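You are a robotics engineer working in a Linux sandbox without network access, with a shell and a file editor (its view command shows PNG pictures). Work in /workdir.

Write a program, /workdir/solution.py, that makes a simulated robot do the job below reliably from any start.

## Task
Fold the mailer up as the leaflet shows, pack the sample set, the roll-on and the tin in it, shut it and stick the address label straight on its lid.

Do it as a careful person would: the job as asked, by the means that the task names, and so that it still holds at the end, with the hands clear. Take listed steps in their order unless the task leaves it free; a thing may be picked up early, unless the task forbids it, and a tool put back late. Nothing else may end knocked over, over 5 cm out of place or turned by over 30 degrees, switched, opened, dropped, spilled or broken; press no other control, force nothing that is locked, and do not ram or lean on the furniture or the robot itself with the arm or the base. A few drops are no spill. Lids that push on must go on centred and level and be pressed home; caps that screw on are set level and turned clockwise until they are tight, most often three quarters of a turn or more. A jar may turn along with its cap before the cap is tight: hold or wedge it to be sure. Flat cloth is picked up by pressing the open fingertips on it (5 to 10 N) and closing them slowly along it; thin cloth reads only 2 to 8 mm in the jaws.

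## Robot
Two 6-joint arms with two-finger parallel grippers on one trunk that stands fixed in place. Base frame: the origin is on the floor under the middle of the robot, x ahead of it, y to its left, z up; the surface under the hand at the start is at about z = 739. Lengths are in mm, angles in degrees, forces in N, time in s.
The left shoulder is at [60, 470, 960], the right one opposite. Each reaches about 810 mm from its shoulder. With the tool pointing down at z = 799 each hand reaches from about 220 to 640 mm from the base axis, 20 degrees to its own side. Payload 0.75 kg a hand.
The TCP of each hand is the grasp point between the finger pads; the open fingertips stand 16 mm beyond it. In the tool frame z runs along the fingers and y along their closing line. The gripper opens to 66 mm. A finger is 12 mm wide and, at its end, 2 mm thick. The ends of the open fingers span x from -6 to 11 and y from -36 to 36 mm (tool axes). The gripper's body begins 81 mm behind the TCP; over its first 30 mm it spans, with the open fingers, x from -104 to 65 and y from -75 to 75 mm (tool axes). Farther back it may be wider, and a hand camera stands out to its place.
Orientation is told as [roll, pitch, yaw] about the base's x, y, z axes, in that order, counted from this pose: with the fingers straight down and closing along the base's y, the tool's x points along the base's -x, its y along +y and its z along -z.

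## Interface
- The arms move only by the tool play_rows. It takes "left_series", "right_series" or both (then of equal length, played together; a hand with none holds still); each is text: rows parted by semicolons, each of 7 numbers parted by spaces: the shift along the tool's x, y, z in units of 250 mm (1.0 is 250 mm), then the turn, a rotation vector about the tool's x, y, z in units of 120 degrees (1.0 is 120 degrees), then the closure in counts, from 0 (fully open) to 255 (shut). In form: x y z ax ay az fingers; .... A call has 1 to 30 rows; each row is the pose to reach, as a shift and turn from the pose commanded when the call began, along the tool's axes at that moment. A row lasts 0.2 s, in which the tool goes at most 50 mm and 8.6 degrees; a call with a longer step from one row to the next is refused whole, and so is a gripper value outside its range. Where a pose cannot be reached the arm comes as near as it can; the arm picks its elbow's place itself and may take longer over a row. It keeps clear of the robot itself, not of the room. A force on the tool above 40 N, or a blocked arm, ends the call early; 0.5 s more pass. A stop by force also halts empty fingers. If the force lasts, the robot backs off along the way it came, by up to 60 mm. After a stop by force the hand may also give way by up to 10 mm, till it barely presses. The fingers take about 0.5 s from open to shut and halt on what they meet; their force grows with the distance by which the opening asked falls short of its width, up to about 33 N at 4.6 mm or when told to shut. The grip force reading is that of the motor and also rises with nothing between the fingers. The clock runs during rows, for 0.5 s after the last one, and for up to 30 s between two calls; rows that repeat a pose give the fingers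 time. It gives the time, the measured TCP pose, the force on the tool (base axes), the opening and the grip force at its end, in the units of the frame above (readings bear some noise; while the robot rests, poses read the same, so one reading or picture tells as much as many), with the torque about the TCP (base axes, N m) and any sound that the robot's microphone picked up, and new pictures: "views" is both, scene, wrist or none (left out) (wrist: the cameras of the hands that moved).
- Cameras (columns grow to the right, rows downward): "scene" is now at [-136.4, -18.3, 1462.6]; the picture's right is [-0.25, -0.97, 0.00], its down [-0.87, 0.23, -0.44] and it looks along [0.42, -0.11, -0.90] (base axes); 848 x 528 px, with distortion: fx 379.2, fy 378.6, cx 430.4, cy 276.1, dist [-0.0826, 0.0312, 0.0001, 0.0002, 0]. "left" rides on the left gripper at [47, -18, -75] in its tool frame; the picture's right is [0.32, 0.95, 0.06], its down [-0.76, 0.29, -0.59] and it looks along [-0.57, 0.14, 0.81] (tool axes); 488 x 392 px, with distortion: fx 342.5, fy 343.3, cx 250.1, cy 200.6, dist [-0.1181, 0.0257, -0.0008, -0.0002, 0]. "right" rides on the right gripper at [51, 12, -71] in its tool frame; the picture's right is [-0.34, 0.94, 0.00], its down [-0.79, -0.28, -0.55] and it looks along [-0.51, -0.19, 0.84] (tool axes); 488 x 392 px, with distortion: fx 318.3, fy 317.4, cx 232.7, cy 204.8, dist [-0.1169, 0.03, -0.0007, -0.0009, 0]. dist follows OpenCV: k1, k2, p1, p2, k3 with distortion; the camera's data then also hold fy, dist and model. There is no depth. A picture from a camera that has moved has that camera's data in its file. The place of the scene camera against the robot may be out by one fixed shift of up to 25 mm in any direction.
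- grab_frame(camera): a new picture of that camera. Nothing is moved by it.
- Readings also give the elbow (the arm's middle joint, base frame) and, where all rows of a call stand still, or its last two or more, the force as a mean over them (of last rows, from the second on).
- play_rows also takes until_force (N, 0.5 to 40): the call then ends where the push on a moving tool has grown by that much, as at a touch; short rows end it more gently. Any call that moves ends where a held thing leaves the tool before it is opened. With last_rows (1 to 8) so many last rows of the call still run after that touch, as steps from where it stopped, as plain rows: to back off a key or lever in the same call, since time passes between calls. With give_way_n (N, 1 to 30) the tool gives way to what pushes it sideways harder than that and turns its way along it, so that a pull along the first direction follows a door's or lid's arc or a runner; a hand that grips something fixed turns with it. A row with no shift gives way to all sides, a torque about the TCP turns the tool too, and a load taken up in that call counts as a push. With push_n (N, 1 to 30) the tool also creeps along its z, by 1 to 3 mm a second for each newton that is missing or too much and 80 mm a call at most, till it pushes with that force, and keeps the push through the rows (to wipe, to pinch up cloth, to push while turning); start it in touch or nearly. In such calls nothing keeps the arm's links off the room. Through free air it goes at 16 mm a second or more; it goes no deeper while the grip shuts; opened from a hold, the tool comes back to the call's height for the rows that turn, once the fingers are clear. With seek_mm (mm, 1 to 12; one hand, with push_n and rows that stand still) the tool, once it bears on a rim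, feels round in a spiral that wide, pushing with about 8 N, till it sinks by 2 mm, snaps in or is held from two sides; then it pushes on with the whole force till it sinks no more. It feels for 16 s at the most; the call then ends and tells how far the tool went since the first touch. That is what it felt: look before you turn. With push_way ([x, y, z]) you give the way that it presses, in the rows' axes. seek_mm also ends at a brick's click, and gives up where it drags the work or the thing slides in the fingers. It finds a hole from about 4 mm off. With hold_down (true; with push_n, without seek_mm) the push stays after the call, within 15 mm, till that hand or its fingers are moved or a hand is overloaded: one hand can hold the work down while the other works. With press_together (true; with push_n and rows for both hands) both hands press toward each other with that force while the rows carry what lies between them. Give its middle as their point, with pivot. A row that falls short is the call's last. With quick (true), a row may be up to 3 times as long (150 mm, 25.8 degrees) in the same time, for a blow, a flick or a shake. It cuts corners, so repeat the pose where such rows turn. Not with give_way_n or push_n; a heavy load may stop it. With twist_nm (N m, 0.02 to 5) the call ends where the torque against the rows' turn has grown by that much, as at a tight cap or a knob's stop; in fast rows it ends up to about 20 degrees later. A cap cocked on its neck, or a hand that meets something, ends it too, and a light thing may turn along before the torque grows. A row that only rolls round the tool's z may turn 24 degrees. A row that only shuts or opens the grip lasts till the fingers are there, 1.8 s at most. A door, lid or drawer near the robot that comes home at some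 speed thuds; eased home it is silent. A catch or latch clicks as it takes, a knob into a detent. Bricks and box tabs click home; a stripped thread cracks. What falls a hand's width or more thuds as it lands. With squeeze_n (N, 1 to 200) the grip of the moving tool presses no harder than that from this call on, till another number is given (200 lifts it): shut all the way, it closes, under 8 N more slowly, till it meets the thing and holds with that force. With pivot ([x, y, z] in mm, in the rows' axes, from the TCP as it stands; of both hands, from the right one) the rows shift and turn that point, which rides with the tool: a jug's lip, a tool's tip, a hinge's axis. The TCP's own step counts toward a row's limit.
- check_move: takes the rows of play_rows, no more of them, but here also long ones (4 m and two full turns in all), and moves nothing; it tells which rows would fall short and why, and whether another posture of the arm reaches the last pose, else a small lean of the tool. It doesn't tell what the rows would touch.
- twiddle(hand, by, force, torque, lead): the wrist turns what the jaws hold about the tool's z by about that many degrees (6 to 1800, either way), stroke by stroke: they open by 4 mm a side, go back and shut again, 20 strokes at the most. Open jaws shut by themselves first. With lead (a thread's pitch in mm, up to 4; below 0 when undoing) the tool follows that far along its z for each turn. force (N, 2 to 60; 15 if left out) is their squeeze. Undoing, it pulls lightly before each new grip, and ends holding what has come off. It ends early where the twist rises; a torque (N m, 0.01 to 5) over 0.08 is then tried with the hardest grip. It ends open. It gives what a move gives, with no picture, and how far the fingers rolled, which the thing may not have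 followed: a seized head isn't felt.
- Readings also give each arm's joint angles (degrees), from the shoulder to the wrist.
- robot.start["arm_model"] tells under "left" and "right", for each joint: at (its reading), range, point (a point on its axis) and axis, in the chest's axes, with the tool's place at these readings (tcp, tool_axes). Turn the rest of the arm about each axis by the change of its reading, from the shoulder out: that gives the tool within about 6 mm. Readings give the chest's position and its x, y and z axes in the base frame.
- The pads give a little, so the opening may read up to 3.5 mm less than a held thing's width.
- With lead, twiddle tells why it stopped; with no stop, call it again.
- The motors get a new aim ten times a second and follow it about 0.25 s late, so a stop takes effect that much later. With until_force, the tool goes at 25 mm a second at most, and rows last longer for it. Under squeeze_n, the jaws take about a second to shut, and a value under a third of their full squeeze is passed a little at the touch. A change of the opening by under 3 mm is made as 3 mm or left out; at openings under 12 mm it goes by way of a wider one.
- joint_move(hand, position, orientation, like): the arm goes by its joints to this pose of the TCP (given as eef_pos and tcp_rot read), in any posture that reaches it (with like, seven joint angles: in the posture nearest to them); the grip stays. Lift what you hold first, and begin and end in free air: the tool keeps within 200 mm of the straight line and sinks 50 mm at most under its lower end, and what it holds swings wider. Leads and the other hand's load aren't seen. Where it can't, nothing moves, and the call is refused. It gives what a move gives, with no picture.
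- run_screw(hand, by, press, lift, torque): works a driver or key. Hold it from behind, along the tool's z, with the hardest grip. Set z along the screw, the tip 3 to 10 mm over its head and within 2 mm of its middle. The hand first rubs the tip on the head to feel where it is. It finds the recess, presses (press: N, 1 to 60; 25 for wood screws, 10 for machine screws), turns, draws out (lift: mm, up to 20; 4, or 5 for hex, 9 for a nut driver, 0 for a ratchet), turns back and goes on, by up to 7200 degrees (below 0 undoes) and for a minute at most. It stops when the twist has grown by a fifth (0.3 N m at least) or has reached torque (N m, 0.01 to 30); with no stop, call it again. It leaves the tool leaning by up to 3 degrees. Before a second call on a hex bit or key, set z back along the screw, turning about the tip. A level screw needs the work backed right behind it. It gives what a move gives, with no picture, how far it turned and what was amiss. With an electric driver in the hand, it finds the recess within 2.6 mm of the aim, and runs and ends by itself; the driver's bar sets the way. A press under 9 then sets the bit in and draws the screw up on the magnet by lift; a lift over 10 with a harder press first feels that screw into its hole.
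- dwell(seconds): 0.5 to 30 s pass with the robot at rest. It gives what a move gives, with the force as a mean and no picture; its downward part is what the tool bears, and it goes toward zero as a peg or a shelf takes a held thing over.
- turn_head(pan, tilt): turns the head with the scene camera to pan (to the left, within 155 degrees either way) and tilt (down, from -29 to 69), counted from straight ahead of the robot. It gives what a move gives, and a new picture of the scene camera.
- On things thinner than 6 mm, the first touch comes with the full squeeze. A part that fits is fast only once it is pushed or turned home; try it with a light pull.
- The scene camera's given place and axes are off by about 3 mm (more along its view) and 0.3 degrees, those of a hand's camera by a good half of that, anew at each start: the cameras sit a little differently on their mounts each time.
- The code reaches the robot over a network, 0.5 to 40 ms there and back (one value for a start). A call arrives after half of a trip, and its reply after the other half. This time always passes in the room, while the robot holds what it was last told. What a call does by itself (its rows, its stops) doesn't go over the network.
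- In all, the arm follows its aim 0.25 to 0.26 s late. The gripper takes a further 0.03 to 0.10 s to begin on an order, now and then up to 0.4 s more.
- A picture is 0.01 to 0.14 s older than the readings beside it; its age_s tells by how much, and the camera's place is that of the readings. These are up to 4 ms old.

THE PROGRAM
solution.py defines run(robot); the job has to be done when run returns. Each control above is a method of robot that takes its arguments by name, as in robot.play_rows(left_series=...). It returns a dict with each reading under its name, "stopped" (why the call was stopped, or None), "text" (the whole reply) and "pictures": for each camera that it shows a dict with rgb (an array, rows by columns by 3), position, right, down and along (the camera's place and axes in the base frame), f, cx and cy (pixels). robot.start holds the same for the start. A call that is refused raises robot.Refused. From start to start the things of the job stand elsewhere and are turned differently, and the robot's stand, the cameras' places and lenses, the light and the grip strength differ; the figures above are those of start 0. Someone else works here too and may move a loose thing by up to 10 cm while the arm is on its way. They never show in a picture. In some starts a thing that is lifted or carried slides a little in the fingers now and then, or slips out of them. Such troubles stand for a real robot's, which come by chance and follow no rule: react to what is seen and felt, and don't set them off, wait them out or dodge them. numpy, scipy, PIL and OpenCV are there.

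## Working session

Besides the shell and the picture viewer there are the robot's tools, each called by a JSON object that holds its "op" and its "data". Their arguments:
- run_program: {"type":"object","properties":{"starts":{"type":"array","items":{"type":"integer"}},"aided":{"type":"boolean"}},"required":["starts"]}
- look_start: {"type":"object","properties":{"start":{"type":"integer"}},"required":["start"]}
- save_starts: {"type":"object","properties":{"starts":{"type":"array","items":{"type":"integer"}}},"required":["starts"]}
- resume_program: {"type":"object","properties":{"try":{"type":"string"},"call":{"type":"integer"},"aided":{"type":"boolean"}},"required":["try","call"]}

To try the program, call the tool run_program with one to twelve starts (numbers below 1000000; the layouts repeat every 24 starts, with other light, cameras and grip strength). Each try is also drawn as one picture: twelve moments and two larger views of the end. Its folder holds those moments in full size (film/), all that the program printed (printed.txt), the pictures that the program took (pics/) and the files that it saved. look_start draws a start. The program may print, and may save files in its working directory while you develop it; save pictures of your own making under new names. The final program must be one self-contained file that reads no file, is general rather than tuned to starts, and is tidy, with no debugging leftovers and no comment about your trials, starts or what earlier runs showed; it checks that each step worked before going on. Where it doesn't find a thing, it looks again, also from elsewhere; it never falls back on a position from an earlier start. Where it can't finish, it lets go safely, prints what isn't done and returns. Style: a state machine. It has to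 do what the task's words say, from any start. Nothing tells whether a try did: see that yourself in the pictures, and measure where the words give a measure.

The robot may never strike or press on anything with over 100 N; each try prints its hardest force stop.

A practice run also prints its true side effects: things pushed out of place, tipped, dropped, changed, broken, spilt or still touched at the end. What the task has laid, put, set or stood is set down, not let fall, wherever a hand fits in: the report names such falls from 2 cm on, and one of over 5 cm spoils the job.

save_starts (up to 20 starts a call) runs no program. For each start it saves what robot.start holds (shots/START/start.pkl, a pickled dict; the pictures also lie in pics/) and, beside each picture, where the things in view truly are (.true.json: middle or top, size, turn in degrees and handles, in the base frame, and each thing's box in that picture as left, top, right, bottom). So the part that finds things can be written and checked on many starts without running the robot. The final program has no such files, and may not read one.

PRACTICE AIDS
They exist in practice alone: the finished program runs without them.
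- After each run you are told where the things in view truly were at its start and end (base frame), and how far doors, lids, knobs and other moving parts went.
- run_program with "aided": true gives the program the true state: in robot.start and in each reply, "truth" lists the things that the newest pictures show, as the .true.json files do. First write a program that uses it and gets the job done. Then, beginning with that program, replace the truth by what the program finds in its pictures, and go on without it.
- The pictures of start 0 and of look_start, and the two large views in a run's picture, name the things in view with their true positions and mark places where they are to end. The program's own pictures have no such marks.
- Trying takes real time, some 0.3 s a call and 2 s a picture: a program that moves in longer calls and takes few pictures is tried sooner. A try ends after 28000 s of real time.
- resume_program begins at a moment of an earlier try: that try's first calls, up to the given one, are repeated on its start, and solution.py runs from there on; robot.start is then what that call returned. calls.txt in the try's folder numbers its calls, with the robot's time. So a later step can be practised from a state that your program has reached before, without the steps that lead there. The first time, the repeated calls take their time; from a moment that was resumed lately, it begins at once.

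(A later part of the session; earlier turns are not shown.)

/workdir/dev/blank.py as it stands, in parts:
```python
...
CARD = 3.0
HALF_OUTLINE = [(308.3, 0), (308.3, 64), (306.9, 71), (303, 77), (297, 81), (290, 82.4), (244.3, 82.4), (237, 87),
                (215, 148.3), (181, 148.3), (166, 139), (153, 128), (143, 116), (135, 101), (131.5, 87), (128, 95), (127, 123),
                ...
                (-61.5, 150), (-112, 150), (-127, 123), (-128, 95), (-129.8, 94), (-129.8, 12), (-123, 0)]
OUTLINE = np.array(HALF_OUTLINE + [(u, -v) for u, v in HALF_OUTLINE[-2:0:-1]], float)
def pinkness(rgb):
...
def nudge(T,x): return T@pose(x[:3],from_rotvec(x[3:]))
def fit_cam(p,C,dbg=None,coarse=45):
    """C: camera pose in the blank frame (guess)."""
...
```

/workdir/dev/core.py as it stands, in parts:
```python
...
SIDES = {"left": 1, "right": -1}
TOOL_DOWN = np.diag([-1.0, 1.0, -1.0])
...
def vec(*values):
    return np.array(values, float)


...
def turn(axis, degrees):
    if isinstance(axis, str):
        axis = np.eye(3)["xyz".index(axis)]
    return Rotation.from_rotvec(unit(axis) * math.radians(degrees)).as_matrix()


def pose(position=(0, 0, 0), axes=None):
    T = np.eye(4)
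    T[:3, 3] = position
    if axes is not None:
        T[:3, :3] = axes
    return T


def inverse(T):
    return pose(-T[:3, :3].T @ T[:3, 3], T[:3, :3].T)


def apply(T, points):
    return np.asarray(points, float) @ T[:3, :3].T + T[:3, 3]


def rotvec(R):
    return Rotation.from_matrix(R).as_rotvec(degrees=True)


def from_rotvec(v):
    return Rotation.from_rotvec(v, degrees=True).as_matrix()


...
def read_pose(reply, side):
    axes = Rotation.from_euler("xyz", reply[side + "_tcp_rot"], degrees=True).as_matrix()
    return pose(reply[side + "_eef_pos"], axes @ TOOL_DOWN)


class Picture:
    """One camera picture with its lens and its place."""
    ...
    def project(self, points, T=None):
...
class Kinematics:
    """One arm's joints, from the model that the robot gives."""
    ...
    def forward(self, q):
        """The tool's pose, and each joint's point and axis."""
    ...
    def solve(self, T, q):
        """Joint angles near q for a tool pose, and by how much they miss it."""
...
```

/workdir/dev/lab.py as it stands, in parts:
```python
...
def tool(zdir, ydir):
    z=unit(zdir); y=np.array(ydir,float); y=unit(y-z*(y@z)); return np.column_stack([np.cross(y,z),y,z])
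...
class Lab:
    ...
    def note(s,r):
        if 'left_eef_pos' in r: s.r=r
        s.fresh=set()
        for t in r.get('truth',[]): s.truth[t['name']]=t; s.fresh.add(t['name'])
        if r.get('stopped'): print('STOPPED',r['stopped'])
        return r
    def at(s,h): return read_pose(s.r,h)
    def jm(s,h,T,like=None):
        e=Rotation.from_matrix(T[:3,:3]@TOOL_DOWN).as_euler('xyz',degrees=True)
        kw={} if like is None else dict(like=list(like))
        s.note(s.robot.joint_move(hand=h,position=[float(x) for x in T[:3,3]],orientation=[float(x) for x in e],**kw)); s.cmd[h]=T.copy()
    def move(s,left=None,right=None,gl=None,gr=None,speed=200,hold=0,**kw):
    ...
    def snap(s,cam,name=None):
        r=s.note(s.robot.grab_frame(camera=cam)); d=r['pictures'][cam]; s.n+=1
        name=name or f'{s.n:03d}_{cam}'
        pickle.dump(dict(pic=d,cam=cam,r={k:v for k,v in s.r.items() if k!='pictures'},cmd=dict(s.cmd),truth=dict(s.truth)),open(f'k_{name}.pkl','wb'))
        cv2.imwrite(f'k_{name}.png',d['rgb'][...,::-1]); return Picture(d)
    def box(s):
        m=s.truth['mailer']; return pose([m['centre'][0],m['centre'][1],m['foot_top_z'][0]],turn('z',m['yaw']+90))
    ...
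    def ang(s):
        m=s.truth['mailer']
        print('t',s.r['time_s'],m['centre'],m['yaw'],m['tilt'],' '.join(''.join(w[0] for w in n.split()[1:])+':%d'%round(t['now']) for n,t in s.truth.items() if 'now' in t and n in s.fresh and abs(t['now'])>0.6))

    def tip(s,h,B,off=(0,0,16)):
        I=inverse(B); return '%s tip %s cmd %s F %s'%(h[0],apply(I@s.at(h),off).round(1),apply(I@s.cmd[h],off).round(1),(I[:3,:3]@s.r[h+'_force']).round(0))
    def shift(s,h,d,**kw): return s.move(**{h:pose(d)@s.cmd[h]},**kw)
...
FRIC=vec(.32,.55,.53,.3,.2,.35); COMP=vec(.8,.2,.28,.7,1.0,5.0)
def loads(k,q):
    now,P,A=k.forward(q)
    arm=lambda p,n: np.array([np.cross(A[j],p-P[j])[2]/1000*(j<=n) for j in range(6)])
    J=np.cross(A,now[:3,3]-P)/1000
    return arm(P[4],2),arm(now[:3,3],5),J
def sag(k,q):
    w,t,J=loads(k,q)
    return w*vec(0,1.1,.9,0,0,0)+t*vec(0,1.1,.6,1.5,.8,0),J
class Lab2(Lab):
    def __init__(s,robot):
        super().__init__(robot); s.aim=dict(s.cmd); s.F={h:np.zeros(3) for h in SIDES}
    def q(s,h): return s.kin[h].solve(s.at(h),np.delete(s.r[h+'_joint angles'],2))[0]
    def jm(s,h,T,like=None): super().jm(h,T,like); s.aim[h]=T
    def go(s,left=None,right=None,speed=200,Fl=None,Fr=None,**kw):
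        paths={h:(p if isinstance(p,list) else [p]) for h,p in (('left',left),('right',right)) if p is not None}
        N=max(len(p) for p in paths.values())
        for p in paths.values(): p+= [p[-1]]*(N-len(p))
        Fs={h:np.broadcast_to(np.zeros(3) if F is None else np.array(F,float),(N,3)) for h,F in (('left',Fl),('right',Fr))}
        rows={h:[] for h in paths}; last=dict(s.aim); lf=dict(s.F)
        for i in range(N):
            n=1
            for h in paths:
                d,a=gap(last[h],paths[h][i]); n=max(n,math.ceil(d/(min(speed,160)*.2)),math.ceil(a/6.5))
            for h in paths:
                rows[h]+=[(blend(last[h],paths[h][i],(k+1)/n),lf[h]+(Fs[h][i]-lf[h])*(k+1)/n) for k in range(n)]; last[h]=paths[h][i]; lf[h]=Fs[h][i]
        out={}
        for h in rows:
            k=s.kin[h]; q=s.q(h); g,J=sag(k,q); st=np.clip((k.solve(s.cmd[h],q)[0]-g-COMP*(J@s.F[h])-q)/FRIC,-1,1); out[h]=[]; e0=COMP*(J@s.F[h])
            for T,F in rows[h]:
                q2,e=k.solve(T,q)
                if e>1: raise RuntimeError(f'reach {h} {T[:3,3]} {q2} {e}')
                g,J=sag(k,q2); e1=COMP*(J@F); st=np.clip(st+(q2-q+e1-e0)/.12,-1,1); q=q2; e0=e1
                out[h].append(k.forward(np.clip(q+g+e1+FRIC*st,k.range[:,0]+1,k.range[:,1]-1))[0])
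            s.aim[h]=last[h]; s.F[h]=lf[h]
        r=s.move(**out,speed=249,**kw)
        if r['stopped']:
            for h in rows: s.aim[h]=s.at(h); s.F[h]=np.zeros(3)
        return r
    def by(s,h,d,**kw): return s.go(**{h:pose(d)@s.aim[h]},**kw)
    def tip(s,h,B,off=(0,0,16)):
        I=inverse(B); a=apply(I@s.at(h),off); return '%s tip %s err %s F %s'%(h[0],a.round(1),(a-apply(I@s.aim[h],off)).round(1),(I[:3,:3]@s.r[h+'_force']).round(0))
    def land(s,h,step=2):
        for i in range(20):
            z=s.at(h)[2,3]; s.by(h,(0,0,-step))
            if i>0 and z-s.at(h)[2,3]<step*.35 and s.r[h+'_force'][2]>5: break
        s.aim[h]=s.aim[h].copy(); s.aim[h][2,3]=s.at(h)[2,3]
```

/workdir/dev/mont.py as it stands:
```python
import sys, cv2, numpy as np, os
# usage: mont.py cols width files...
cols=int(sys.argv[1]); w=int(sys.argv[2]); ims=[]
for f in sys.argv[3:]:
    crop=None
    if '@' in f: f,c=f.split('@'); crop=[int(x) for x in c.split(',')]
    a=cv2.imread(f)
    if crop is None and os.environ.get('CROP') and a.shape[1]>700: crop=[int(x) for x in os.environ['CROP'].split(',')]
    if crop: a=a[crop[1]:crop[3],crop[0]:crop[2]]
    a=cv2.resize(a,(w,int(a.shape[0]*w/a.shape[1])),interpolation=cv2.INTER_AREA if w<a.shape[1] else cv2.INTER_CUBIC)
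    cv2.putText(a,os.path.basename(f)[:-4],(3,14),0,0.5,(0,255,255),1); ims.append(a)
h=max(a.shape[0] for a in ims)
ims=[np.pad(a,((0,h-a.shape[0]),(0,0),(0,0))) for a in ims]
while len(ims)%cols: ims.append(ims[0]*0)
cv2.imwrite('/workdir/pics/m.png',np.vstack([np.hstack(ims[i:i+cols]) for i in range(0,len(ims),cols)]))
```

```bash
cd /workdir; D=$(dev/last); tail -n +15 $D/out.txt; CROP=250,130,620,370 python3 dev/mont.py 4 300 $(ls $D/k_0*.png | head -8)
```

```text
r tip [ 68.  -32.1 140.5] err [-1.6  0.4  0.5] F [-2. -6. -0.]
r tip [ 80.8 -61.7 139.1] err [ 1.2 -0.6  1.5] F [-4. -6.  1.]
r tip [  41.3 -191.    68.4] err [-1.5 -0.7 -0.7] F [1. 1. 3.]
r tip [  50.7 -195.2   85.5] err [-1.3 -0.4 -0.4] F [-3. -2.  1.]
r tip [  40.7 -147.7  176.7] err [0.3 0.2 0.9] F [-0. -1. -4.]
r tip [  79.1 -138.2  130.2] err [ 0.2  0.4 -0.3] F [-3. -1.  1.]
r tip [ 108.9 -151.3  168.7] err [-0.9 -1.1 -1.7] F [ 4.  2. -1.]
r tip [  82.8 -179.6  145.1] err [-0.2  0.2  0.1] F [-5. -0.  0.]
r tip [  40.9 -107.5  126.6] err [-1.2  0.5 -1.1] F [-3. -4. -0.]
r tip [  78.3 -211.5  159.4] err [ 1.  -0.1 -0.4] F [-5. -2.  0.]
r tip [ 96.  -78.1  94.3] err [ 0.1 -1.6  0.5] F [-4. -4.  1.]
r tip [ 14.2 -90.9 123.5] err [-1.1  0.6 -2.3] F [ 3.  5. -1.]
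r tip [ 46.1 -58.3  78.3] err [-1.2  0.5  0.8] F [-1. -5.  1.]
r tip [ 111.3 -137.    85.7] err [ 0.6 -0.5  0.1] F [-4. -3.  4.]
r tip [ 94.5 -59.4   4.4] err [-0.5  0.6 -0.3] F [ 2.  4. 14.]
l tip [ 89.8 158.8  -0.4] err [ 1.8 -1.2 -0.2] F [ 1. -1.  6.]
l tip [ 89.6 158.7  -0.3] err [ 1.6  1.7 -0.1] F [-6.  5.  4.]
l tip [ 89.6 158.1  -0.4] err [ 1.6  4.1 -0.1] F [-5.  4.  5.]
l tip [ 90.3 156.9  -0.3] err [2.3 5.9 0. ] F [-6.  6.  4.]
l tip [ 90.9 155.   -0.4] err [ 2.9  7.  -0.1] F [-8.  6.  3.]
10 l tip [ 86.2 149.7   4.9] err [-4.7 -4.5 -5.7] F [ 9. -3. -5.]
t 94.6 [309.0, -65.0, 741.0] -104.0 0 lbe:5
20 l tip [ 82.  140.7  15. ] err [ -8.9 -11.   -4.9] F [ 8. -3. -3.]
t 95.5 [309.0, -65.0, 741.0] -104.0 0 
30 l tip [ 78.6 136.   21.3] err [-12.3 -11.7  -7.3] F [ 7. -4. -4.]
t 96.7 [309.0, -65.0, 741.0] -104.0 0 
40 l tip [ 79.3 132.3  28.8] err [-11.6  -9.8  -7.7] F [ 6. -3. -2.]
t 97.7 [309.0, -65.0, 741.0] -104.0 0 
50 l tip [ 81.3 127.9  36.8] err [-9.6 -7.4 -6.4] F [ 3. -2.  1.]
t 98.6 [309.0, -65.0, 741.0] -104.0 0 
60 l tip [ 83.4 123.4  41.6] err [-7.5 -4.1 -7.1] F [ 1. -2.  2.]
t 99.6 [309.0, -65.0, 741.0] -104.0 0 
t 100.7 [309.0, -65.0, 741.0] -104.0 0 
t 104.2 [309.0, -65.0, 741.0] -104.0 0 
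90 l tip [86.8 97.1 41.1] err [-1.2  0.3 -5. ] F [-3.  2. -1.]
t 107.9 [309.0, -65.0, 741.0] -104.0 0 
t 110.0 [309.0, -65.0, 741.0] -104.0 0 
t 113.5 [309.0, -65.0, 741.0] -104.0 0 
120 l tip [88.1 74.9 46.6] err [ 0.1 -0.4  3.1] F [-6.  3.  1.]
t 117.7 [309.0, -65.0, 741.0] -104.0 0 
t 119.9 [309.0, -65.0, 741.0] -104.0 0 
t 123.5 [309.0, -65.0, 741.0] -104.0 0 
120 l tip [87.7 74.6 45.4] err [-0.3 -0.7  1.9] F [-4.  3.  1.]
t 127.7 [309.0, -65.0, 741.0] -104.0 0 
t 136.3 [309.0, -65.0, 741.0] -104.0 0 
t 139.8 [309.0, -65.0, 741.0] -104.0 0 
150 l tip [88.6 56.9 33.7] err [ 0.6 -1.   3.3] F [-7.  4.  0.]
t 144.5 [309.0, -65.0, 741.0] -104.0 0 
t 146.8 [309.0, -65.0, 741.0] -104.0 0 
t 150.3 [309.0, -65.0, 741.0] -104.0 0 
175 l tip [88.9 50.4 14.7] err [0.9 0.3 0.7] F [-7.  5.  3.]
t 155.2 [309.0, -65.0, 741.0] -104.0 0 
t 157.4 [309.0, -65.0, 741.0] -104.0 0 
t 161.0 [309.0, -65.0, 741.0] -104.0 0 
t 181.5 [309.0, -65.0, 741.0] -104.0 0 
```

View /workdir/pics/m.png

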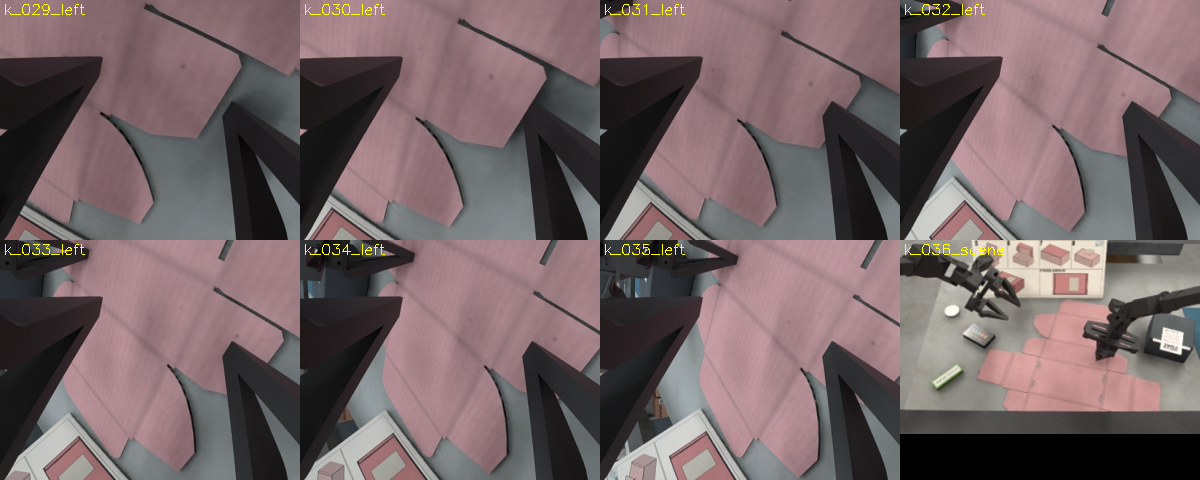

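```bash
cd /workdir; awk '$2>88 && $2<96' runs/007_start0/calls.txt; cat >> dev/lab.py <<'E'

def recs(f):
    with open(f,'rb') as g:
        while True:
            try: yield pickle.load(g)
            except EOFError: return
def resume(robot,run):
    if 'arm_model' not in robot.start: robot.start['arm_model']=pickle.load(open('/workdir/shots/0/start.pkl','rb'))['arm_model']
    L=Lab2(robot)
    for d in recs(f'/workdir/runs/{run}/motion.pkl'):
        if d['r']['time_s']>robot.start['time_s']+.01: break
        L.cmd=dict(d['before']); L.cmd.update({h:v[-1] for h,v in d['rows'].items()})
    for h in SIDES: L.grip[h]=255 if L.r[h+'_opening']<6 else 0
    return L
E
cat > dev/exp.py <<'E'
L=resume(robot,'007_start0'); L.F['right']=vec(0,0,-15); L.snap('scene')
B=L.box(); Bv=lambda *a:B[:3,:3]@vec(*a)
def P(u,v,z,R,off=(0,0,16)): return B@pose((u,v,z),R)@pose(-vec(*off))
o=(2,34,16)
def crank(a,r): return (95+r*math.cos(math.radians(a)),1.5+r*math.sin(math.radians(a)))
for i in range(4):
    L.shift('left',Bv(0,-3,0.6)); print(Lab.tip(L,'left',B,o))
L.snap('left')
for i in range(5):
    L.shift('left',Bv(0,0,4)); print(Lab.tip(L,'left',B,o)); L.ang()
c0=apply(inverse(B)@L.cmd['left'],o); R0=(inverse(B)@L.cmd['left'])[:3,:3]; a0=L.truth['mailer left back ear']['now']
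for a in (20,30,40,50,60,70):
    d=vec(0,*crank(a,55))-vec(0,*crank(a0,55))
    L.move(left=P(*(c0+d+vec(0,.1,-.15)*(a-a0)),turn('x',-(a-a0)*.6)@R0,o),speed=30); print(a,Lab.tip(L,'left',B,o)); L.snap('left'); L.ang()
L.aim['left']=L.at('left')
def rel():
    L.by('left',Bv(0,60,60)); L.snap('scene'); L.ang(); L.note(robot.dwell(seconds=3)); L.ang()
rel()
assert L.truth['mailer left back ear']['now']>4
Rl=turn('x',-45)@TOOL_DOWN
for A,hold in ((90,0),(120,0),(120,6),(150,0),(175,0)):
    L.go(left=[P(88,170,80,Rl),P(88,165,3,Rl)],gl=255)
    L.go(left=[P(88,*crank(a,42),Rl)@pose() for a in range(4,A-5,15)]+[P(88,*(vec(*crank(A-8,42))+(-4,3)),Rl)],speed=80); print(A,L.tip('left',B)); L.snap('scene'); L.ang()
    if hold: L.note(robot.dwell(seconds=hold))
    L.go(left=[P(88,*crank(a,42),Rl)@pose() for a in range(A-20,30,-25)]); rel()
L.note(robot.dwell(seconds=20)); L.ang()
L.by('right',(0,0,100))
E
```

```text
74 88.5 s play_rows
75 89.2 s play_rows
76 89.9 s play_rows
77 90.6 s play_rows
78 91.3 s play_rows
79 92.0 s play_rows
80 92.7 s play_rows
81 93.4 s play_rows
82 93.4 s grab_frame
83 94.6 s play_rows
84 94.6 s grab_frame
85 95.5 s play_rows
86 95.5 s grab_frame
```

{"op": "resume_program", "data": {"try": "007_start0", "call": 81, "aided": true}}

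```text
start 0: the program ran to its end; ended at 111 s after 26 calls; force stops 0; side effects: wj mailer back is still touched; picture: runs/008_start0/film.png
truly, at the start (base frame, mm): mailer middle [309.0, -64.0, 741.0], turned -104.0 degrees; sample set middle [464.0, 198.0, 747.0], turned 57.0 degrees; mailer inside top [313.0, -65.0, 742.0], turned -104.0 degrees; roll-on middle [317.0, 266.0, 748.0], turned -45.0 degrees; tin middle [563.0, 298.0, 747.0], turned 45.0 degrees; address label middle [395.0, -345.0, 815.0], turned -109.0 degrees; mailer left inner wall middle [359.0, 141.0, 741.0], turned to 0.0 degrees (shut 90.0, open 0.0); mailer left wall top middle [350.0, 104.0, 741.0], turned to 0.0 degrees (shut 90.0, open 0.0); mailer back wall middle [401.0, -86.0, 741.0], turned to -0.0 degrees (shut 90.0, open 0.0); mailer right back ear middle [370.0, -204.0, 741.0], turned to 0.0 degrees (shut 90.0, open 0.0); mailer right outer wall middle [277.0, -194.0, 741.0], turned to -0.0 degrees (shut 90.0, open 0.0); mailer left outer wall middle [341.0, 66.0, 741.0], turned to -0.0 degrees (shut 90.0, open 0.0); mailer right wall top middle [268.0, -232.0, 741.0], turned to 0.0 degrees (shut 90.0, open 0.0); mailer front wall middle [217.0, -41.0, 741.0], turned to 0.0 degrees (shut 90.0, open 0.0); mailer lid middle [491.0, -108.0, 741.0], turned to -0.0 degrees (shut 90.0, open 0.0); mailer left back ear middle [428.0, 32.0, 741.0], turned to 0.0 degrees (shut 90.0, open 0.0)
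truly, at the end (base frame, mm): mailer middle [310.0, -65.0, 741.0], turned -104.0 degrees; sample set middle [464.0, 198.0, 747.0], turned 57.0 degrees; mailer inside top [313.0, -66.0, 742.0], turned -104.0 degrees; roll-on middle [317.0, 266.0, 748.0], turned -45.0 degrees; tin middle [563.0, 298.0, 747.0], turned 45.0 degrees; address label middle [395.0, -345.0, 815.0], turned -109.0 degrees; mailer right back ear middle [371.0, -205.0, 741.0], turned to 0.0 degrees (shut 90.0, open 0.0); mailer back wall middle [401.0, -88.0, 741.0], turned to -0.0 degrees (shut 90.0, open 0.0); mailer right lid wing middle [464.0, -220.0, 741.0], turned to 0.0 degrees (shut 90.0, open 0.0); mailer lid middle [491.0, -110.0, 741.0], turned to 0.0 degrees (shut 90.0, open 0.0); mailer right outer wall middle [277.0, -195.0, 741.0], turned to 0.0 degrees (shut 90.0, open 0.0); mailer right wall top middle [268.0, -233.0, 741.0], turned to -0.0 degrees (shut 90.0, open 0.0); mailer left back ear middle [429.0, 30.0, 741.0], turned to 1.1 degrees (shut 90.0, open 0.0); mailer right inner wall middle [259.0, -270.0, 741.0], turned to -0.0 degrees (shut 90.0, open 0.0); mailer left wall top middle [351.0, 103.0, 741.0], turned to 0.0 degrees (shut 90.0, open 0.0); mailer left outer wall middle [342.0, 65.0, 741.0], turned to -0.0 degrees (shut 90.0, open 0.0)
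truly, parts that move: mailer left inner wall turns from 90 (shut) to 0 (open) degrees: 0 at the start, 0 to 0 on the way, 0 at the end; mailer left wall top turns from 90 (shut) to 0 (open) degrees: 0 at the start, 0 to 0 on the way, 0 at the end; mailer back wall turns from 90 (shut) to 0 (open) degrees: -0 at the start, -0 to -0 on the way, -0 at the end; mailer right back ear turns from 90 (shut) to 0 (open) degrees: 0 at the start, 0 to 0 on the way, 0 at the end; mailer right outer wall turns from 90 (shut) to 0 (open) degrees: -0 at the start, -0 to -0 on the way, 0 at the end; mailer left outer wall turns from 90 (shut) to 0 (open) degrees: -0 at the start, -0 to -0 on the way, -0 at the end; mailer right wall top turns from 90 (shut) to 0 (open) degrees: 0 at the start, 0 to 0 on the way, -0 at the end; mailer front wall turns from 90 (shut) to 0 (open) degrees: 0 at the start, 0 to 0 on the way, -0 at the end
```

```bash
cd /workdir; D=$(dev/last); cat $D/out.txt; CROP=250,130,620,370 python3 dev/mont.py 4 300 $(ls $D/k_0*.png | tail -n +2 | head -8)
```

```text
l tip [ 90.6 151.3  -0.3] cmd [ 91.7 139.1   8.6] F [-8.  7.  4.]
l tip [ 90.7 151.   -0.4] cmd [ 91.7 136.1   9.2] F [-9.  9.  5.]
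l tip [ 90.9 150.6  -0.7] cmd [ 91.7 133.1   9.8] F [-10.   9.   5.]
l tip [ 91.7 150.3  -0.6] cmd [ 91.7 130.1  10.4] F [-11.  10.   4.]
l tip [ 91.7 150.3  -0.4] cmd [ 91.7 130.1  14.4] F [-9.  9.  1.]
t 97.5 [310.0, -65.0, 741.0] -104.0 0 
l tip [ 91.7 150.1   0.3] cmd [ 91.7 130.1  18.4] F [-4.  6.  0.]
t 98.2 [310.0, -65.0, 741.0] -104.0 0 lbe:1
l tip [ 90.3 150.2   0.8] cmd [ 91.7 130.1  22.4] F [-2.  5. -1.]
t 99.0 [310.0, -65.0, 741.0] -104.0 0 lbe:1
l tip [ 88.9 150.2   1. ] cmd [ 91.7 130.1  26.4] F [-1.  4. -2.]
t 99.7 [310.0, -65.0, 741.0] -104.0 0 lbe:2
l tip [ 87.1 150.2   1.5] cmd [ 91.7 130.1  30.4] F [-1.  5. -3.]
t 100.4 [310.0, -65.0, 741.0] -104.0 0 lbe:2
20 l tip [ 84.  131.5  22.6] cmd [ 91.7 128.6  44.8] F [ 9. -5. -3.]
t 101.7 [310.0, -65.0, 741.0] -104.0 0 lbe:1
30 l tip [ 84.  127.3  29.6] cmd [ 91.7 125.6  52. ] F [ 8. -4. -2.]
t 102.6 [310.0, -65.0, 741.0] -104.0 0 lbe:1
40 l tip [ 85.  123.2  36.4] cmd [ 91.7 121.1  58.3] F [ 8. -4. -3.]
t 103.5 [310.0, -65.0, 741.0] -104.0 0 lbe:1
50 l tip [ 84.8 117.2  41.7] cmd [ 91.7 115.3  63.6] F [ 7. -4. -4.]
t 104.5 [310.0, -65.0, 741.0] -104.0 0 lbe:1
60 l tip [ 87.9 109.3  53.1] cmd [ 91.7 108.4  67.6] F [ 4. -2. -0.]
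t 105.2 [310.0, -65.0, 741.0] -104.0 0 lbe:1
70 l tip [88.3 99.8 63.5] cmd [ 91.7 100.8  70.1] F [ 2. -1.  2.]
t 106.2 [310.0, -65.0, 741.0] -104.0 0 lbe:1
t 107.3 [310.0, -65.0, 741.0] -104.0 0 lbe:1
t 110.8 [310.0, -65.0, 741.0] -104.0 0 lbe:1
Traceback (most recent call last):
  File "solution.py", line 7, in run
    try: exec(compile('from lab import *;np.set_printoptions(suppress=True,precision=2,linewidth=200)\n'+src,'exp','exec'),env)
         ~~~~^^^^^^^^^^^^^^^^^^^^^^^^^^^^^^^^^^^^^^^^^^^^^^^^^^^^^^^^^^^^^^^^^^^^^^^^^^^^^^^^^^^^^^^^^^^^^^^^^^^^^^^^^^^^^^^^^^
  File "exp", line 20, in <module>
AssertionError
```

View /workdir/pics/m.png

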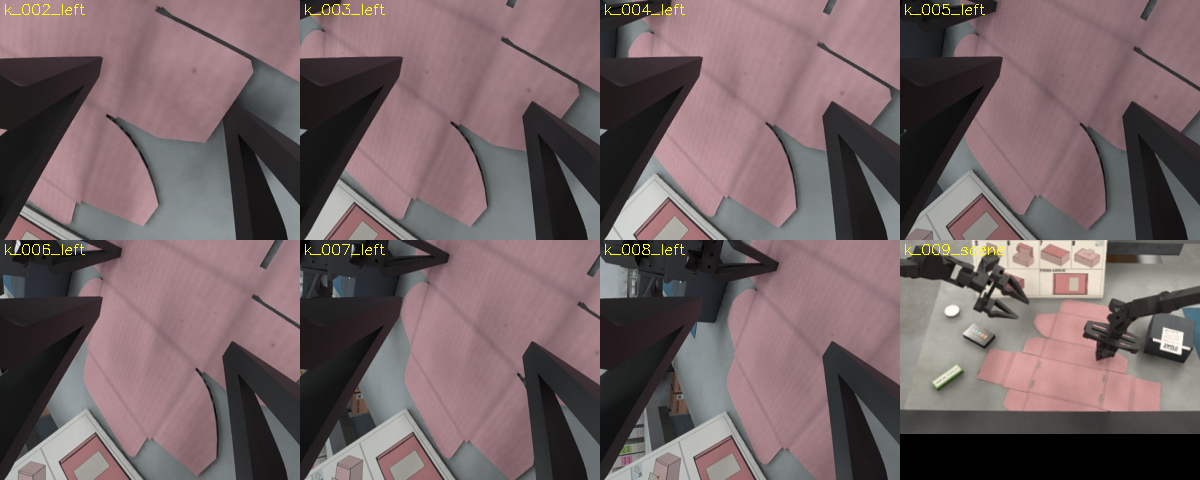

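```bash
cd /workdir/dev && python3 - <<'E'
s=open('blank.py').read()
a=s.index('HALF_OUTLINE = '); b=s.index('OUTLINE = np')
s=s[:a]+'''HALF_OUTLINE = [(308.8, 0), (308.8, 58), (306.5, 67), (302, 75), (296, 80), (288, 82.4), (244, 82.6), (242, 87),
                (216, 149), (181, 149), (166, 139.5), (153, 128.3), (142.7, 116.3), (134.5, 101), (131, 87), (128, 95), (127, 123),
                (112, 150), (61.5, 150), (60.3, 152), (60.3, 169), (56, 170), (54, 246), (-54, 246), (-56, 170), (-60.3, 169), (-60.3, 152),
                (-61.5, 150), (-112, 150), (-127, 123), (-128, 95), (-129.8, 94), (-129.8, 12), (-122, 6), (-120.5, 0)]
'''+s[b:]
open('blank.py','w').write(s)
E
cat > t5.py <<'E'
from lab import *
from blank import *
import glob,json
np.set_printoptions(suppress=True,precision=2,linewidth=200)
st=pickle.load(open('../shots/0/start.pkl','rb')); K={h:Kinematics(st,h) for h in SIDES}
B=pose([309,-64,739.3],turn('z',-14))
if not os.path.exists('cal0.pkl'):
  R=[]
  for f in sorted(glob.glob('../runs/007_start0/k_c*.pkl'))+sorted(glob.glob('../runs/003_start0/k_*t.pkl')):
    d=pickle.load(open(f,'rb')); p=Picture(d['pic']); h=d['cam']; T=read_pose(d['r'],h)
    C,(ii,res,X,e,n)=fit_cam(p,inverse(B)@p.T)
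    R.append((h,p,T,K[h].solve(T,np.delete(d['r'][h+'_joint angles'],2))[0],X,e,n,C))
  pickle.dump(R,open('cal0.pkl','wb'))
R=pickle.load(open('cal0.pkl','rb'))
for h in SIDES:
  k=K[h]; S=[r for r in R if r[0]==h]
  Xs=np.array([np.r_[(inverse(r[2])@r[1].T)[:3,3],rotvec((inverse(r[2])@r[1].T)[:3,:3])] for r in S]); print('mount',Xs.mean(0),Xs.std(0))
  LD=[loads(k,r[3]) for r in S]
  for mode in (0,1):
    def true(x,r,ld):
        return k.forward(r[3]+x[:6]+mode*(x[6:12]*ld[1]+vec(0,x[24],x[25],0,0,0)*ld[0]))[0]
    def cam(x,r,ld): return inverse(nudge(B,x[18:24]))@true(x,r,ld)@nudge(inverse(r[2])@r[1].T,x[12:18])
    def f(x): return np.concatenate([((r[1].project(r[4],cam(x,r,ld))-r[5])*r[6]).sum(1)*.3 for r,ld in zip(S,LD)]+[x[:6]/3,x[6:12]/10,x[12:15]/1.5,x[15:18]/.2,x[18:21]/.4,x[21:23]/.01,x[23:24]/.3,x[24:]/5])
    o=least_squares(f,np.zeros(26),loss='soft_l1'); x=o.x; print(h,mode,'px',np.median(abs(o.fun[:-26]))/.3,x[:6],x[6:12],x[24:],x[12:18],x[18:24])
  for r,ld in zip(S,LD):
    M=nudge(inverse(r[2])@r[1].T,x[12:18]); Tt=nudge(B,x[18:24])@r[7]@inverse(M); Tm=true(x,r,ld)
    print((Tt[:3,3]-r[2][:3,3]).round(1),'res',(Tt[:3,3]-Tm[:3,3]).round(1),'dq',(k.solve(Tt,r[3])[0]-r[3]).round(1),r[3].round())
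E
python3 t5.py
```

```text
mount [ 46.96 -18.26 -74.98 -29.19 -25.06  68.09] [0.16 0.23 0.17 0.03 0.05 0.04]
left 0 px 1.0622307193857603 [-0.29  0.05 -0.23  0.69  0.74  0.66] [-0.  0.  0. -0. -0. -0.] [0. 0.] [ 2.49  2.32 -1.28  0.03  0.02 -0.03] [-0.37  0.39  0.16  0.01 -0.    0.29]
left 1 px 1.059205343616591 [-0.33 -0.47  0.53  0.74  0.9   0.74] [ 0.   -2.18  2.12 -0.8  -1.52 -0.08] [1.22 0.91] [ 2.36  2.26 -0.97  0.08  0.02 -0.04] [-0.26  0.24  0.22  0.01 -0.    0.35]
[0.3 5.8 0.7] res [ 0.2  4.2 -0.3] dq [-0.5 -1.   1.6  0.6 -0.5  0.5] [64. 34. 73. -3. 65. 83.]
[-0.9  1.9  1.2] res [-0.9  0.3  0.4] dq [-0.2 -0.2  0.2  0.6  0.5  0.4] [ 57.  40.  60.   5.  66. 115.]
[0.7 2.1 1.2] res [ 0.1 -0.5  1.5] dq [-0.6  0.  -0.7  1.9  1.1 -0.1] [ 64.  45.  65. -20.  58. 134.]
[ 2.9 -2.2  2.5] res [ 1.3 -1.5 -0.2] dq [-0.   0.  -0.6  0.1  0.   1.8] [ 36.  25. 116.  80.  41.   0.]
[-1.1  1.9  2. ] res [-1.5  1.9  0. ] dq [-0.5 -0.6  1.2  2.3 -0.3 -1.3] [42. 32. 89. 43. 48. 72.]
[-0.3 -0.6  1.4] res [ 0.3 -1.  -1.2] dq [-0.5  0.1 -0.2  1.3  0.6  0.6] [ 43.  21.  99.  22.  64. -17.]
[-0.8  2.3  2. ] res [-0.4  1.1  0.6] dq [-0.7 -0.3  0.1  1.6  0.7 -0.4] [54. 25. 95.  7. 55. 21.]
[ 1.1 -0.6  2.8] res [-0.4  0.7  0.5] dq [-0.5  0.  -0.4 -0.3  1.2  0.9] [ 44.  21. 117.  82.  29.  10.]
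[-0.8 -0.5  2. ] res [-1.3 -0.8 -1.1] dq [-0.1 -0.   0.   0.8  0.4  0.8] [34. 29. 84. 49. 60. 67.]
[-0.4  0.6  3. ] res [-0.2  0.3  0.5] dq [-0.5  0.  -0.3  1.1  1.2  1.1] [ 39.  27.  94.  30.  59. -18.]
[-0.1 -0.9  1.3] res [-0.8 -0.2 -1.1] dq [-0.2  0.   0.   1.1  0.4 -0.3] [ 39.  24. 111.  62.  40.   9.]
[-1.8  0.1  3.6] res [-2.7  0.2  1. ] dq [-0.1 -0.6  0.7  1.   0.   0.1] [33. 36. 94. 60. 50. 25.]
[-1.   1.4  2.2] res [-0.3  0.3  0.3] dq [-0.5  0.  -0.3  1.1  1.1  1. ] [ 40.  40.  72.   7.  72. -45.]
[-0.9  2.4  2.8] res [-1.   1.5  0.7] dq [-0.4 -0.8  1.2  1.2 -0.4 -0.6] [47. 38. 69. 30. 66. 98.]
[-4.6 10.  -1.2] res [-3.7  8.1 -2.9] dq [-0.7 -4.3  7.8  1.  -4.4  0.2] [50. 39. 45. -0. 98. 50.]
[-2.1  4.7  1.5] res [-1.5  2.9  0.1] dq [-0.5 -2.3  4.   1.1 -2.3  0.2] [53. 49. 46. -0. 87. 53.]
[-1.4  1.2  0.5] res [-1.1  0.2 -1.2] dq [-0.2 -0.2  0.2  0.6  0.3  0.1] [ 48.  28.  77.  12.  66. 133.]
[-1.   2.2  4.2] res [-1.2  1.8  3.2] dq [-0.2 -0.6  0.2  0.   0.9  0.7] [ 47.  34.  87.  33.  40. 115.]
[-0.2  1.9  0.1] res [-0.5  0.8 -0.3] dq [-0.4 -0.2  0.5  1.4 -0.   0.1] [ 48.  27.  90.  12.  40. 175.]
[ 1.7 -0.8  2.6] res [ 0.4 -0.2 -0.3] dq [-0.3  0.1 -0.2  0.6  0.7  1.3] [ 30.  24. 116.  73.  45.  47.]
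mount [ 49.93  10.76 -71.9  -21.91 -31.76 106.41] [0.17 0.15 0.16 0.03 0.04 0.03]
right 0 px 1.1779936353946363 [-0.63 -0.03  0.33 -1.34  1.78 -2.26] [-0. -0. -0.  0. -0. -0.] [0. 0.] [-0.08 -1.07 -2.61 -0.2  -0.15 -0.1 ] [-0.18 -7.26  0.59  0.   -0.   -0.2 ]
right 1 px 1.0781234759778415 [-0.65 -0.42  0.34 -1.4   1.79 -2.17] [-0.    0.   -2.53 -2.57 -2.42 -0.12] [-0.61  2.6 ] [-0.23 -1.58 -1.29  0.02 -0.19 -0.12] [-0.18 -7.38 -0.68 -0.   -0.   -0.16]
[  0.3 -15.7  -0.7] res [-0.9 -3.4  0.6] dq [-0.9 -0.8  1.4 -1.3  1.3 -3.1] [46. 26. 86.  8. 66. 96.]
[ -0.6 -12.   -0.5] res [-1.7  0.2 -0.3] dq [-0.4 -0.9  1.5 -1.6  0.4 -2.3] [43. 26. 85.  7. 72. 98.]
[-5.1 -0.9  0.6] res [ 1.1  0.5 -0.1] dq [-0.8  0.  -0.  -2.5  2.1 -1. ] [ 22.   7. 146.  81.  29. -82.]
[-6.5 -4.  -0.5] res [ 0.3  0.7 -0.1] dq [-0.8 -0.1  0.4 -0.8  1.8 -2.8] [ 20.   7. 136.  51.  39. -40.]
[-5.5 -6.5 -4.2] res [ 0.7  0.  -1.6] dq [-0.7  0.1  0.5 -1.4  1.5 -3.2] [ 24.  -3. 130.  52.  49.  44.]
[-7.3 -4.4  0.6] res [-0.9  0.7  0.8] dq [-0.3 -0.6  0.4 -2.   1.3 -1.7] [ 16.  15. 125.  66.  57.  45.]
[-5.5 -2.6 -2.6] res [ 1.7  0.7 -1.3] dq [-0.7  0.5 -0.2 -2.1  2.1 -1.7] [ 13.   5. 132.  76.  49.  32.]
[-5.1 -4.1  0.3] res [1.6 1.  0.3] dq [-0.6 -0.   0.1 -1.3  1.6 -1.6] [  9.  11. 126.  60.  63.  11.]
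[-5.6 -9.5 -2.9] res [-1.1 -0.7 -0.5] dq [-0.8 -0.6  1.3 -0.4  1.  -3.4] [ 36.   8. 121.  36.  42.  60.]
[-5.1 -3.3 -0.9] res [ 2.   1.2 -0.8] dq [-0.4  0.3 -0.3 -1.7  1.6 -1.3] [  3.   6. 131.  58.  65.  -9.]
[ -3.2 -12.9  -1.4] res [-1.3 -1.7 -0.3] dq [-0.9 -0.7  1.4 -1.   0.8 -3.5] [ 35.  27.  96.  21.  59. 113.]
[ -0.8 -11.3  -2.6] res [ 1.1 -0.8 -0.7] dq [-1.  -0.1  0.4 -1.2  1.7 -2.4] [ 43.  12. 114.  24.  49.  60.]
[  1.8 -13.3   0.5] res [-1.7 -1.1  0.7] dq [-0.9 -1.   1.6 -0.9  0.4 -2.6] [ 58.  21. 110. -24.  39. 121.]
[-7.4 -3.9 -0.6] res [-1.1  0.8 -1.3] dq [-0.3 -0.2  0.4 -1.9  1.1 -2.2] [ 13.  25. 120.  69.  55.  42.]
[  2.7 -16.   -1. ] res [ 1.1 -3.5 -0.9] dq [-1.3 -0.3  0.7 -0.9  1.7 -2.8] [44. 24. 70. -0. 88. 44.]
[  1.9 -14.    3. ] res [-0.4 -1.3  3.3] dq [-0.9 -0.7  0.7 -0.9  1.8 -2.5] [47. 33. 72. -0. 75. 47.]
[ -0.6 -11.9  -3.2] res [-0.1  0.3 -0.6] dq [-0.6 -0.   0.3 -1.7  1.9 -2.8] [ 41.  17.  93.  14.  62. 124.]
[ -4.3 -11.6   0.2] res [-0.8 -2.2  3.5] dq [-0.6 -0.8  0.6 -2.8  2.4 -1.2] [ 40.  26. 103.  39.  38. 101.]
[ -2.2 -11.2  -4.2] res [-0.   0.4  0.2] dq [-0.6 -0.3  0.7 -1.2  1.7 -2.4] [ 41.  16. 103.  13.  38. 175.]
[-5.8 -3.   0.5] res [0.6 1.1 0.6] dq [-0.4 -0.4  0.5 -1.3  1.1 -1.6] [ 20.  14. 129.  73.  46.  45.]
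```

```bash
cd /workdir/dev && cat > t6.py <<'E'
from lab import *
from blank import *
import glob,json
np.set_printoptions(suppress=True,precision=2,linewidth=200)
st=pickle.load(open('../shots/0/start.pkl','rb')); K={h:Kinematics(st,h) for h in SIDES}
B=pose([309,-64,739.3],turn('z',-14))
R=pickle.load(open('cal0.pkl','rb'))
fs=sorted(glob.glob('../runs/007_start0/k_c*.pkl'))
for h in SIDES:
  k=K[h]; S=[]; ST=[]
  for r,f in zip(R,fs):
    if r[0]!=h: continue
    d=pickle.load(open(f,'rb')); S.append(r); ST.append(np.clip((k.solve(d['cmd'][h],r[3])[0]-r[3]-sag(k,r[3])[0])/FRIC*2,-1,1))
  LD=[loads(k,r[3]) for r in S]
  def g6(q):
    now,P,A=k.forward(q); return np.array([np.cross(A[j],apply(now,[-15,0,-110])-P[j])[2]/1000 for j in range(6)])
  GS=[np.tanh(g6(r[3])/vec(1,.01,.01,.01,.01,.003)) for r in S]
  for mode in ((0,0,0),(1,0,0),(1,1,0),(1,1,1)):
    def true(x,i):
        return k.forward(S[i][3]+x[:6]+mode[0]*x[24:30]*ST[i]+mode[1]*x[30:36]*GS[i]+mode[2]*x[6:12]*LD[i][1])[0]
    def cam(x,i): return inverse(nudge(B,x[18:24]))@true(x,i)@nudge(inverse(S[i][2])@S[i][1].T,x[12:18])
    def f(x): return np.concatenate([((r[1].project(r[4],cam(x,i))-r[5])*r[6]).sum(1)*.15 for i,r in enumerate(S)]+[x[:6]/3,x[6:12]/10,x[12:15]/1.5,x[15:18]/.2,x[18:21]/5,x[21:23]/.3,x[23:24]/.3,x[24:]/1])
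    o=least_squares(f,np.zeros(36),loss='soft_l1'); x=o.x; print(h,mode,'px %.2f'%(np.median(abs(o.fun[:-36]))/.15),'off',x[:6],'mount',x[12:15],'base',x[18:24],'\n    st',x[24:30],'gs',x[30:],'flex',x[6:12])
# friction model
for h in SIDES:
  k=K[h]; D=[]
  for f in ('006_start0/free.pkl','007_start0/motion.pkl'):
   for d in recs('../runs/'+f):
    if h not in d['rows'] or d['r'][h+'_eef_pos'][2]<775: continue
    r=d['r']; q=np.delete(r[h+'_joint angles'],2); qm,_=k.solve(read_pose(r,h),q); rows=[d['before'][h]]+d['rows'][h]
    qc,e=k.solve(rows[-1],q); qp,_=k.solve(rows[-2],q); w,t,J=loads(k,qm); D.append((qc-qm,qc-qp,w,t))
  dq,v,w,t=[np.array(x) for x in zip(*D)]
  for j in (1,2):
    for sg in (1,-1):
      m=v[:,j]*sg>1.0; g=(w[m,j]+t[m,j])/2; x=np.polyfit(g,dq[m,j],1); print(h,j,sg,m.sum(),x,(np.polyval(x,g)-dq[m,j]).std().round(2),g.min().round(2),g.max().round(2))
E
python3 t6.py
```

```text
left (0, 0, 0) px 1.02 off [-0.29  0.13 -0.1   0.71  0.82  0.39] mount [ 2.66  2.25 -1.84] base [-2.67  1.64 -1.21  0.38 -0.06  0.03] 
    st [0. 0. 0. 0. 0. 0.] gs [0. 0. 0. 0. 0. 0.] flex [ 0.  0.  0. -0.  0. -0.]
left (1, 0, 0) px 0.83 off [-0.18  0.24 -0.24  0.61  0.76  0.56] mount [ 2.64  1.96 -0.64] base [-1.88  0.2  -2.5   0.37 -0.06  0.04] 
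    st [-0.01 -0.02 -0.06 -0.14 -0.02 -0.22] gs [0. 0. 0. 0. 0. 0.] flex [-0. -0. -0.  0.  0. -0.]
left (1, 1, 0) px 0.85 off [-0.13  0.34 -0.46  0.5   0.77  0.41] mount [ 2.68  2.18 -1.31] base [-1.1  -0.25 -1.74  0.35 -0.09  0.04] 
    st [-0.02 -0.01 -0.05 -0.14 -0.02 -0.19] gs [-0.   -0.04  0.05  0.1  -0.09 -0.27] flex [ 0. -0. -0. -0. -0. -0.]
left (1, 1, 1) px 0.76 off [-0.11 -1.42  0.96  0.58  0.68  0.56] mount [ 2.9   1.75 -0.4 ] base [-3.65  1.86 -1.57  0.44 -0.09  0.04] 
    st [-0.06 -0.06 -0.05 -0.12 -0.02 -0.19] gs [-0.    0.14 -0.1   0.46  0.21 -0.18] flex [  0.    -2.34   2.23  -8.97 -11.65  -0.02]
right (0, 0, 0) px 1.09 off [ 0.04 -0.35  0.69 -1.23  1.6  -1.93] mount [-0.09 -0.39 -2.09] base [-4.54 -6.08  1.22  0.02 -0.   -0.06] 
    st [0. 0. 0. 0. 0. 0.] gs [0. 0. 0. 0. 0. 0.] flex [-0.  0.  0.  0.  0. -0.]
right (1, 0, 0) px 0.71 off [-0.07 -0.62  0.73 -1.3   1.73 -1.97] mount [-0.27 -0.68 -0.98] base [-3.71 -6.01  1.76  0.14 -0.09 -0.05] 
    st [ 0.05  0.11  0.09 -0.21 -0.05 -0.15] gs [0. 0. 0. 0. 0. 0.] flex [-0.  0.  0. -0.  0. -0.]
right (1, 1, 0) px 0.71 off [ 0.07 -0.39  0.6  -1.41  1.63 -1.97] mount [-0.21 -0.6  -0.98] base [-3.76 -5.72  0.22  0.02 -0.11 -0.05] 
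    st [ 0.01  0.11  0.07 -0.21 -0.08 -0.12] gs [-0.    0.04 -0.07  0.13 -0.13 -0.11] flex [ 0. -0.  0. -0.  0. -0.]
right (1, 1, 1) px 0.67 off [ 0.03 -0.4   0.29 -1.54  1.57 -1.95] mount [-0.33 -0.89 -0.74] base [-3.3  -5.94 -0.95 -0.06 -0.14 -0.04] 
    st [-0.01  0.13  0.07 -0.21 -0.06 -0.13] gs [ 0.    0.04 -0.03  0.12 -0.07 -0.11] flex [ 0.   -0.22 -1.25  0.13 -1.33  0.05]
left 1 1 18 [ 0.57 -0.05] 0.13 -0.56 -0.34
left 1 -1 17 [4.93 0.4 ] 0.13 -0.53 -0.32
left 2 1 28 [1.86 0.57] 0.2 -0.3 -0.23
left 2 -1 23 [ 2.51 -0.48] 0.21 -0.32 -0.23
right 1 1 21 [1.75 0.44] 0.11 -0.47 -0.27
right 1 -1 8 [5.25 0.3 ] 0.09 -0.43 -0.31
right 2 1 18 [1.55 0.36] 0.14 -0.29 -0.17
right 2 -1 23 [ 3.82 -0.03] 0.17 -0.3 -0.19
```

```bash
cd /workdir && python3 - <<'E'
s=open('dev/lab.py').read()
a=s.index('def sag(k,q):'); b=s.index('class Lab2')
s=s[:a]+'''def sag(k,q):
    w,t,J=loads(k,q); g=(w+t)/2
    return g*vec(0,3.15,2.45,3,1.6,0)+vec(0,.28,.1,0,0,0),J,vec(.32,0,.36,.3,.2,.35)+abs(g)*vec(0,1.8,.75,0,0,0)
CAL={'left':(vec(-0.18,0.24,-0.24,0.61,0.76,0.56),vec(-1.88,0.2,-2.5,0.37,-0.06,0.04)),'right':(vec(-0.07,-0.62,0.73,-1.3,1.73,-1.97),vec(-3.71,-6.01,1.76,0.14,-0.09,-0.05))}
B0=pose([309,-64,739.3],turn('z',-14))
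BASE={h:B0@inverse(B0@pose(c[1][:3],from_rotvec(c[1][3:]))) for h,c in CAL.items()}
'''+s[b:]
s=s.replace("""    def q(s,h): return s.kin[h].solve(s.at(h),np.delete(s.r[h+'_joint angles'],2))[0]
""","""    def q(s,h): return s.kin[h].solve(s.at(h),np.delete(s.r[h+'_joint angles'],2))[0]
    def true(s,h): return BASE[h]@s.kin[h].forward(s.q(h)+CAL[h][0])[0]
""")
s=s.replace("g,J=sag(k,q); st=","g,J,FRIC=sag(k,q); st=").replace("q2,e=k.solve(T,q)","q2,e=k.solve(inverse(BASE[h])@T,q); q2=q2-CAL[h][0]").replace("g,J=sag(k,q2)","g,J,FRIC=sag(k,q2)")
s=s.replace("s.aim[h]=s.at(h); s.F","s.aim[h]=s.true(h); s.F").replace("a=apply(I@s.at(h),off); return '%s tip %s err","a=apply(I@s.true(h),off); return '%s tip %s err").replace("s.aim[h][2,3]=s.at(h)[2,3]","s.aim[h][2,3]=s.true(h)[2,3]")
open('dev/lab.py','w').write(s)
E
cat > dev/exp.py <<'E'
L=Lab2(robot)
L.note(robot.turn_head(pan=0,tilt=55))
B=B0; Bv=lambda *a:B[:3,:3]@vec(*a)
L.jm('right',pose([340,-200,1000],TOOL_DOWN)); L.jm('left',pose([340,300,1000],TOOL_DOWN))
def P(u,v,z,R,off=(0,0,16)): return B@pose((u,v,z),R)@pose(-vec(*off))
Rr=tool((0,.35,-1),(1,0,0))
L.go(right=P(20,-70,100,Rr),gr=255); L.go(right=P(20,-70,12,Rr)); L.land('right'); L.by('right',(0,0,0),Fr=(0,0,-15)); print(L.tip('right',B))
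o=(2,33,16)
Rl=turn('x',-12)@TOOL_DOWN
L.go(left=[P(0,251,80,Rl,o),P(0,251,6,Rl,o)]); L.land('left'); print(L.tip('left',B,o)); L.snap('left')
for i in range(5):
    L.by('left',Bv(0,-2,0),Fl=Bv(0,-2,-1)); print(L.tip('left',B,o))
L.snap('left')
for v,z,t in ((241,4,12),(241,8,12),(241,14,12),(239,20,16),(236,28,22),(228,42,34),(215,52,45),(200,60,50)):
    L.go(left=P(0,v,z,turn('x',-t)@TOOL_DOWN,o),Fl=Bv(0,-2,0),speed=30); print(L.tip('left',B,o)); L.snap('left'); L.ang()
Rl=turn('x',-50)@TOOL_DOWN
L.go(left=[P(0,235,25,Rl,o),P(0,258,5,Rl,o)],speed=40); L.snap('left'); L.ang(); L.note(robot.dwell(seconds=3)); L.ang()
def crank(a,r): return (98+r*math.cos(math.radians(a)),1.5+r*math.sin(math.radians(a)))
L.go(left=[P(0,258,2,Rl,o),P(0,225,3,Rl,o)],speed=40); L.snap('left'); L.ang()
L.go(left=[P(0,258,3,Rl,o),P(0,258,40,Rl,o)],speed=60)
Rl=turn('x',-45)@TOOL_DOWN
L.go(left=P(0,258,50,Rl),gl=255,hold=3)
L.go(left=[P(0,256,3,Rl),P(0,220,3,Rl),P(0,160,15,Rl)],speed=60); L.snap('scene'); L.ang()
for A,hold in ((60,0),(90,0),(90,6),(120,0),(140,0)):
    L.go(left=[P(0,*crank(a,55),Rl)@pose() for a in range(20,A+1,10)],speed=80); print(A,L.tip('left',B)); L.snap('scene'); L.ang()
    if hold: L.note(robot.dwell(seconds=hold))
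    L.go(left=[P(0,*crank(a,55),Rl)@pose() for a in range(A-20,20,-20)]+[P(0,160,10,Rl),P(0,220,5,Rl)]); L.snap('scene'); L.ang(); L.note(robot.dwell(seconds=3)); L.ang()
L.note(robot.dwell(seconds=20)); L.ang()
L.by('right',(0,0,100))
E
```

```text
(no output)
```

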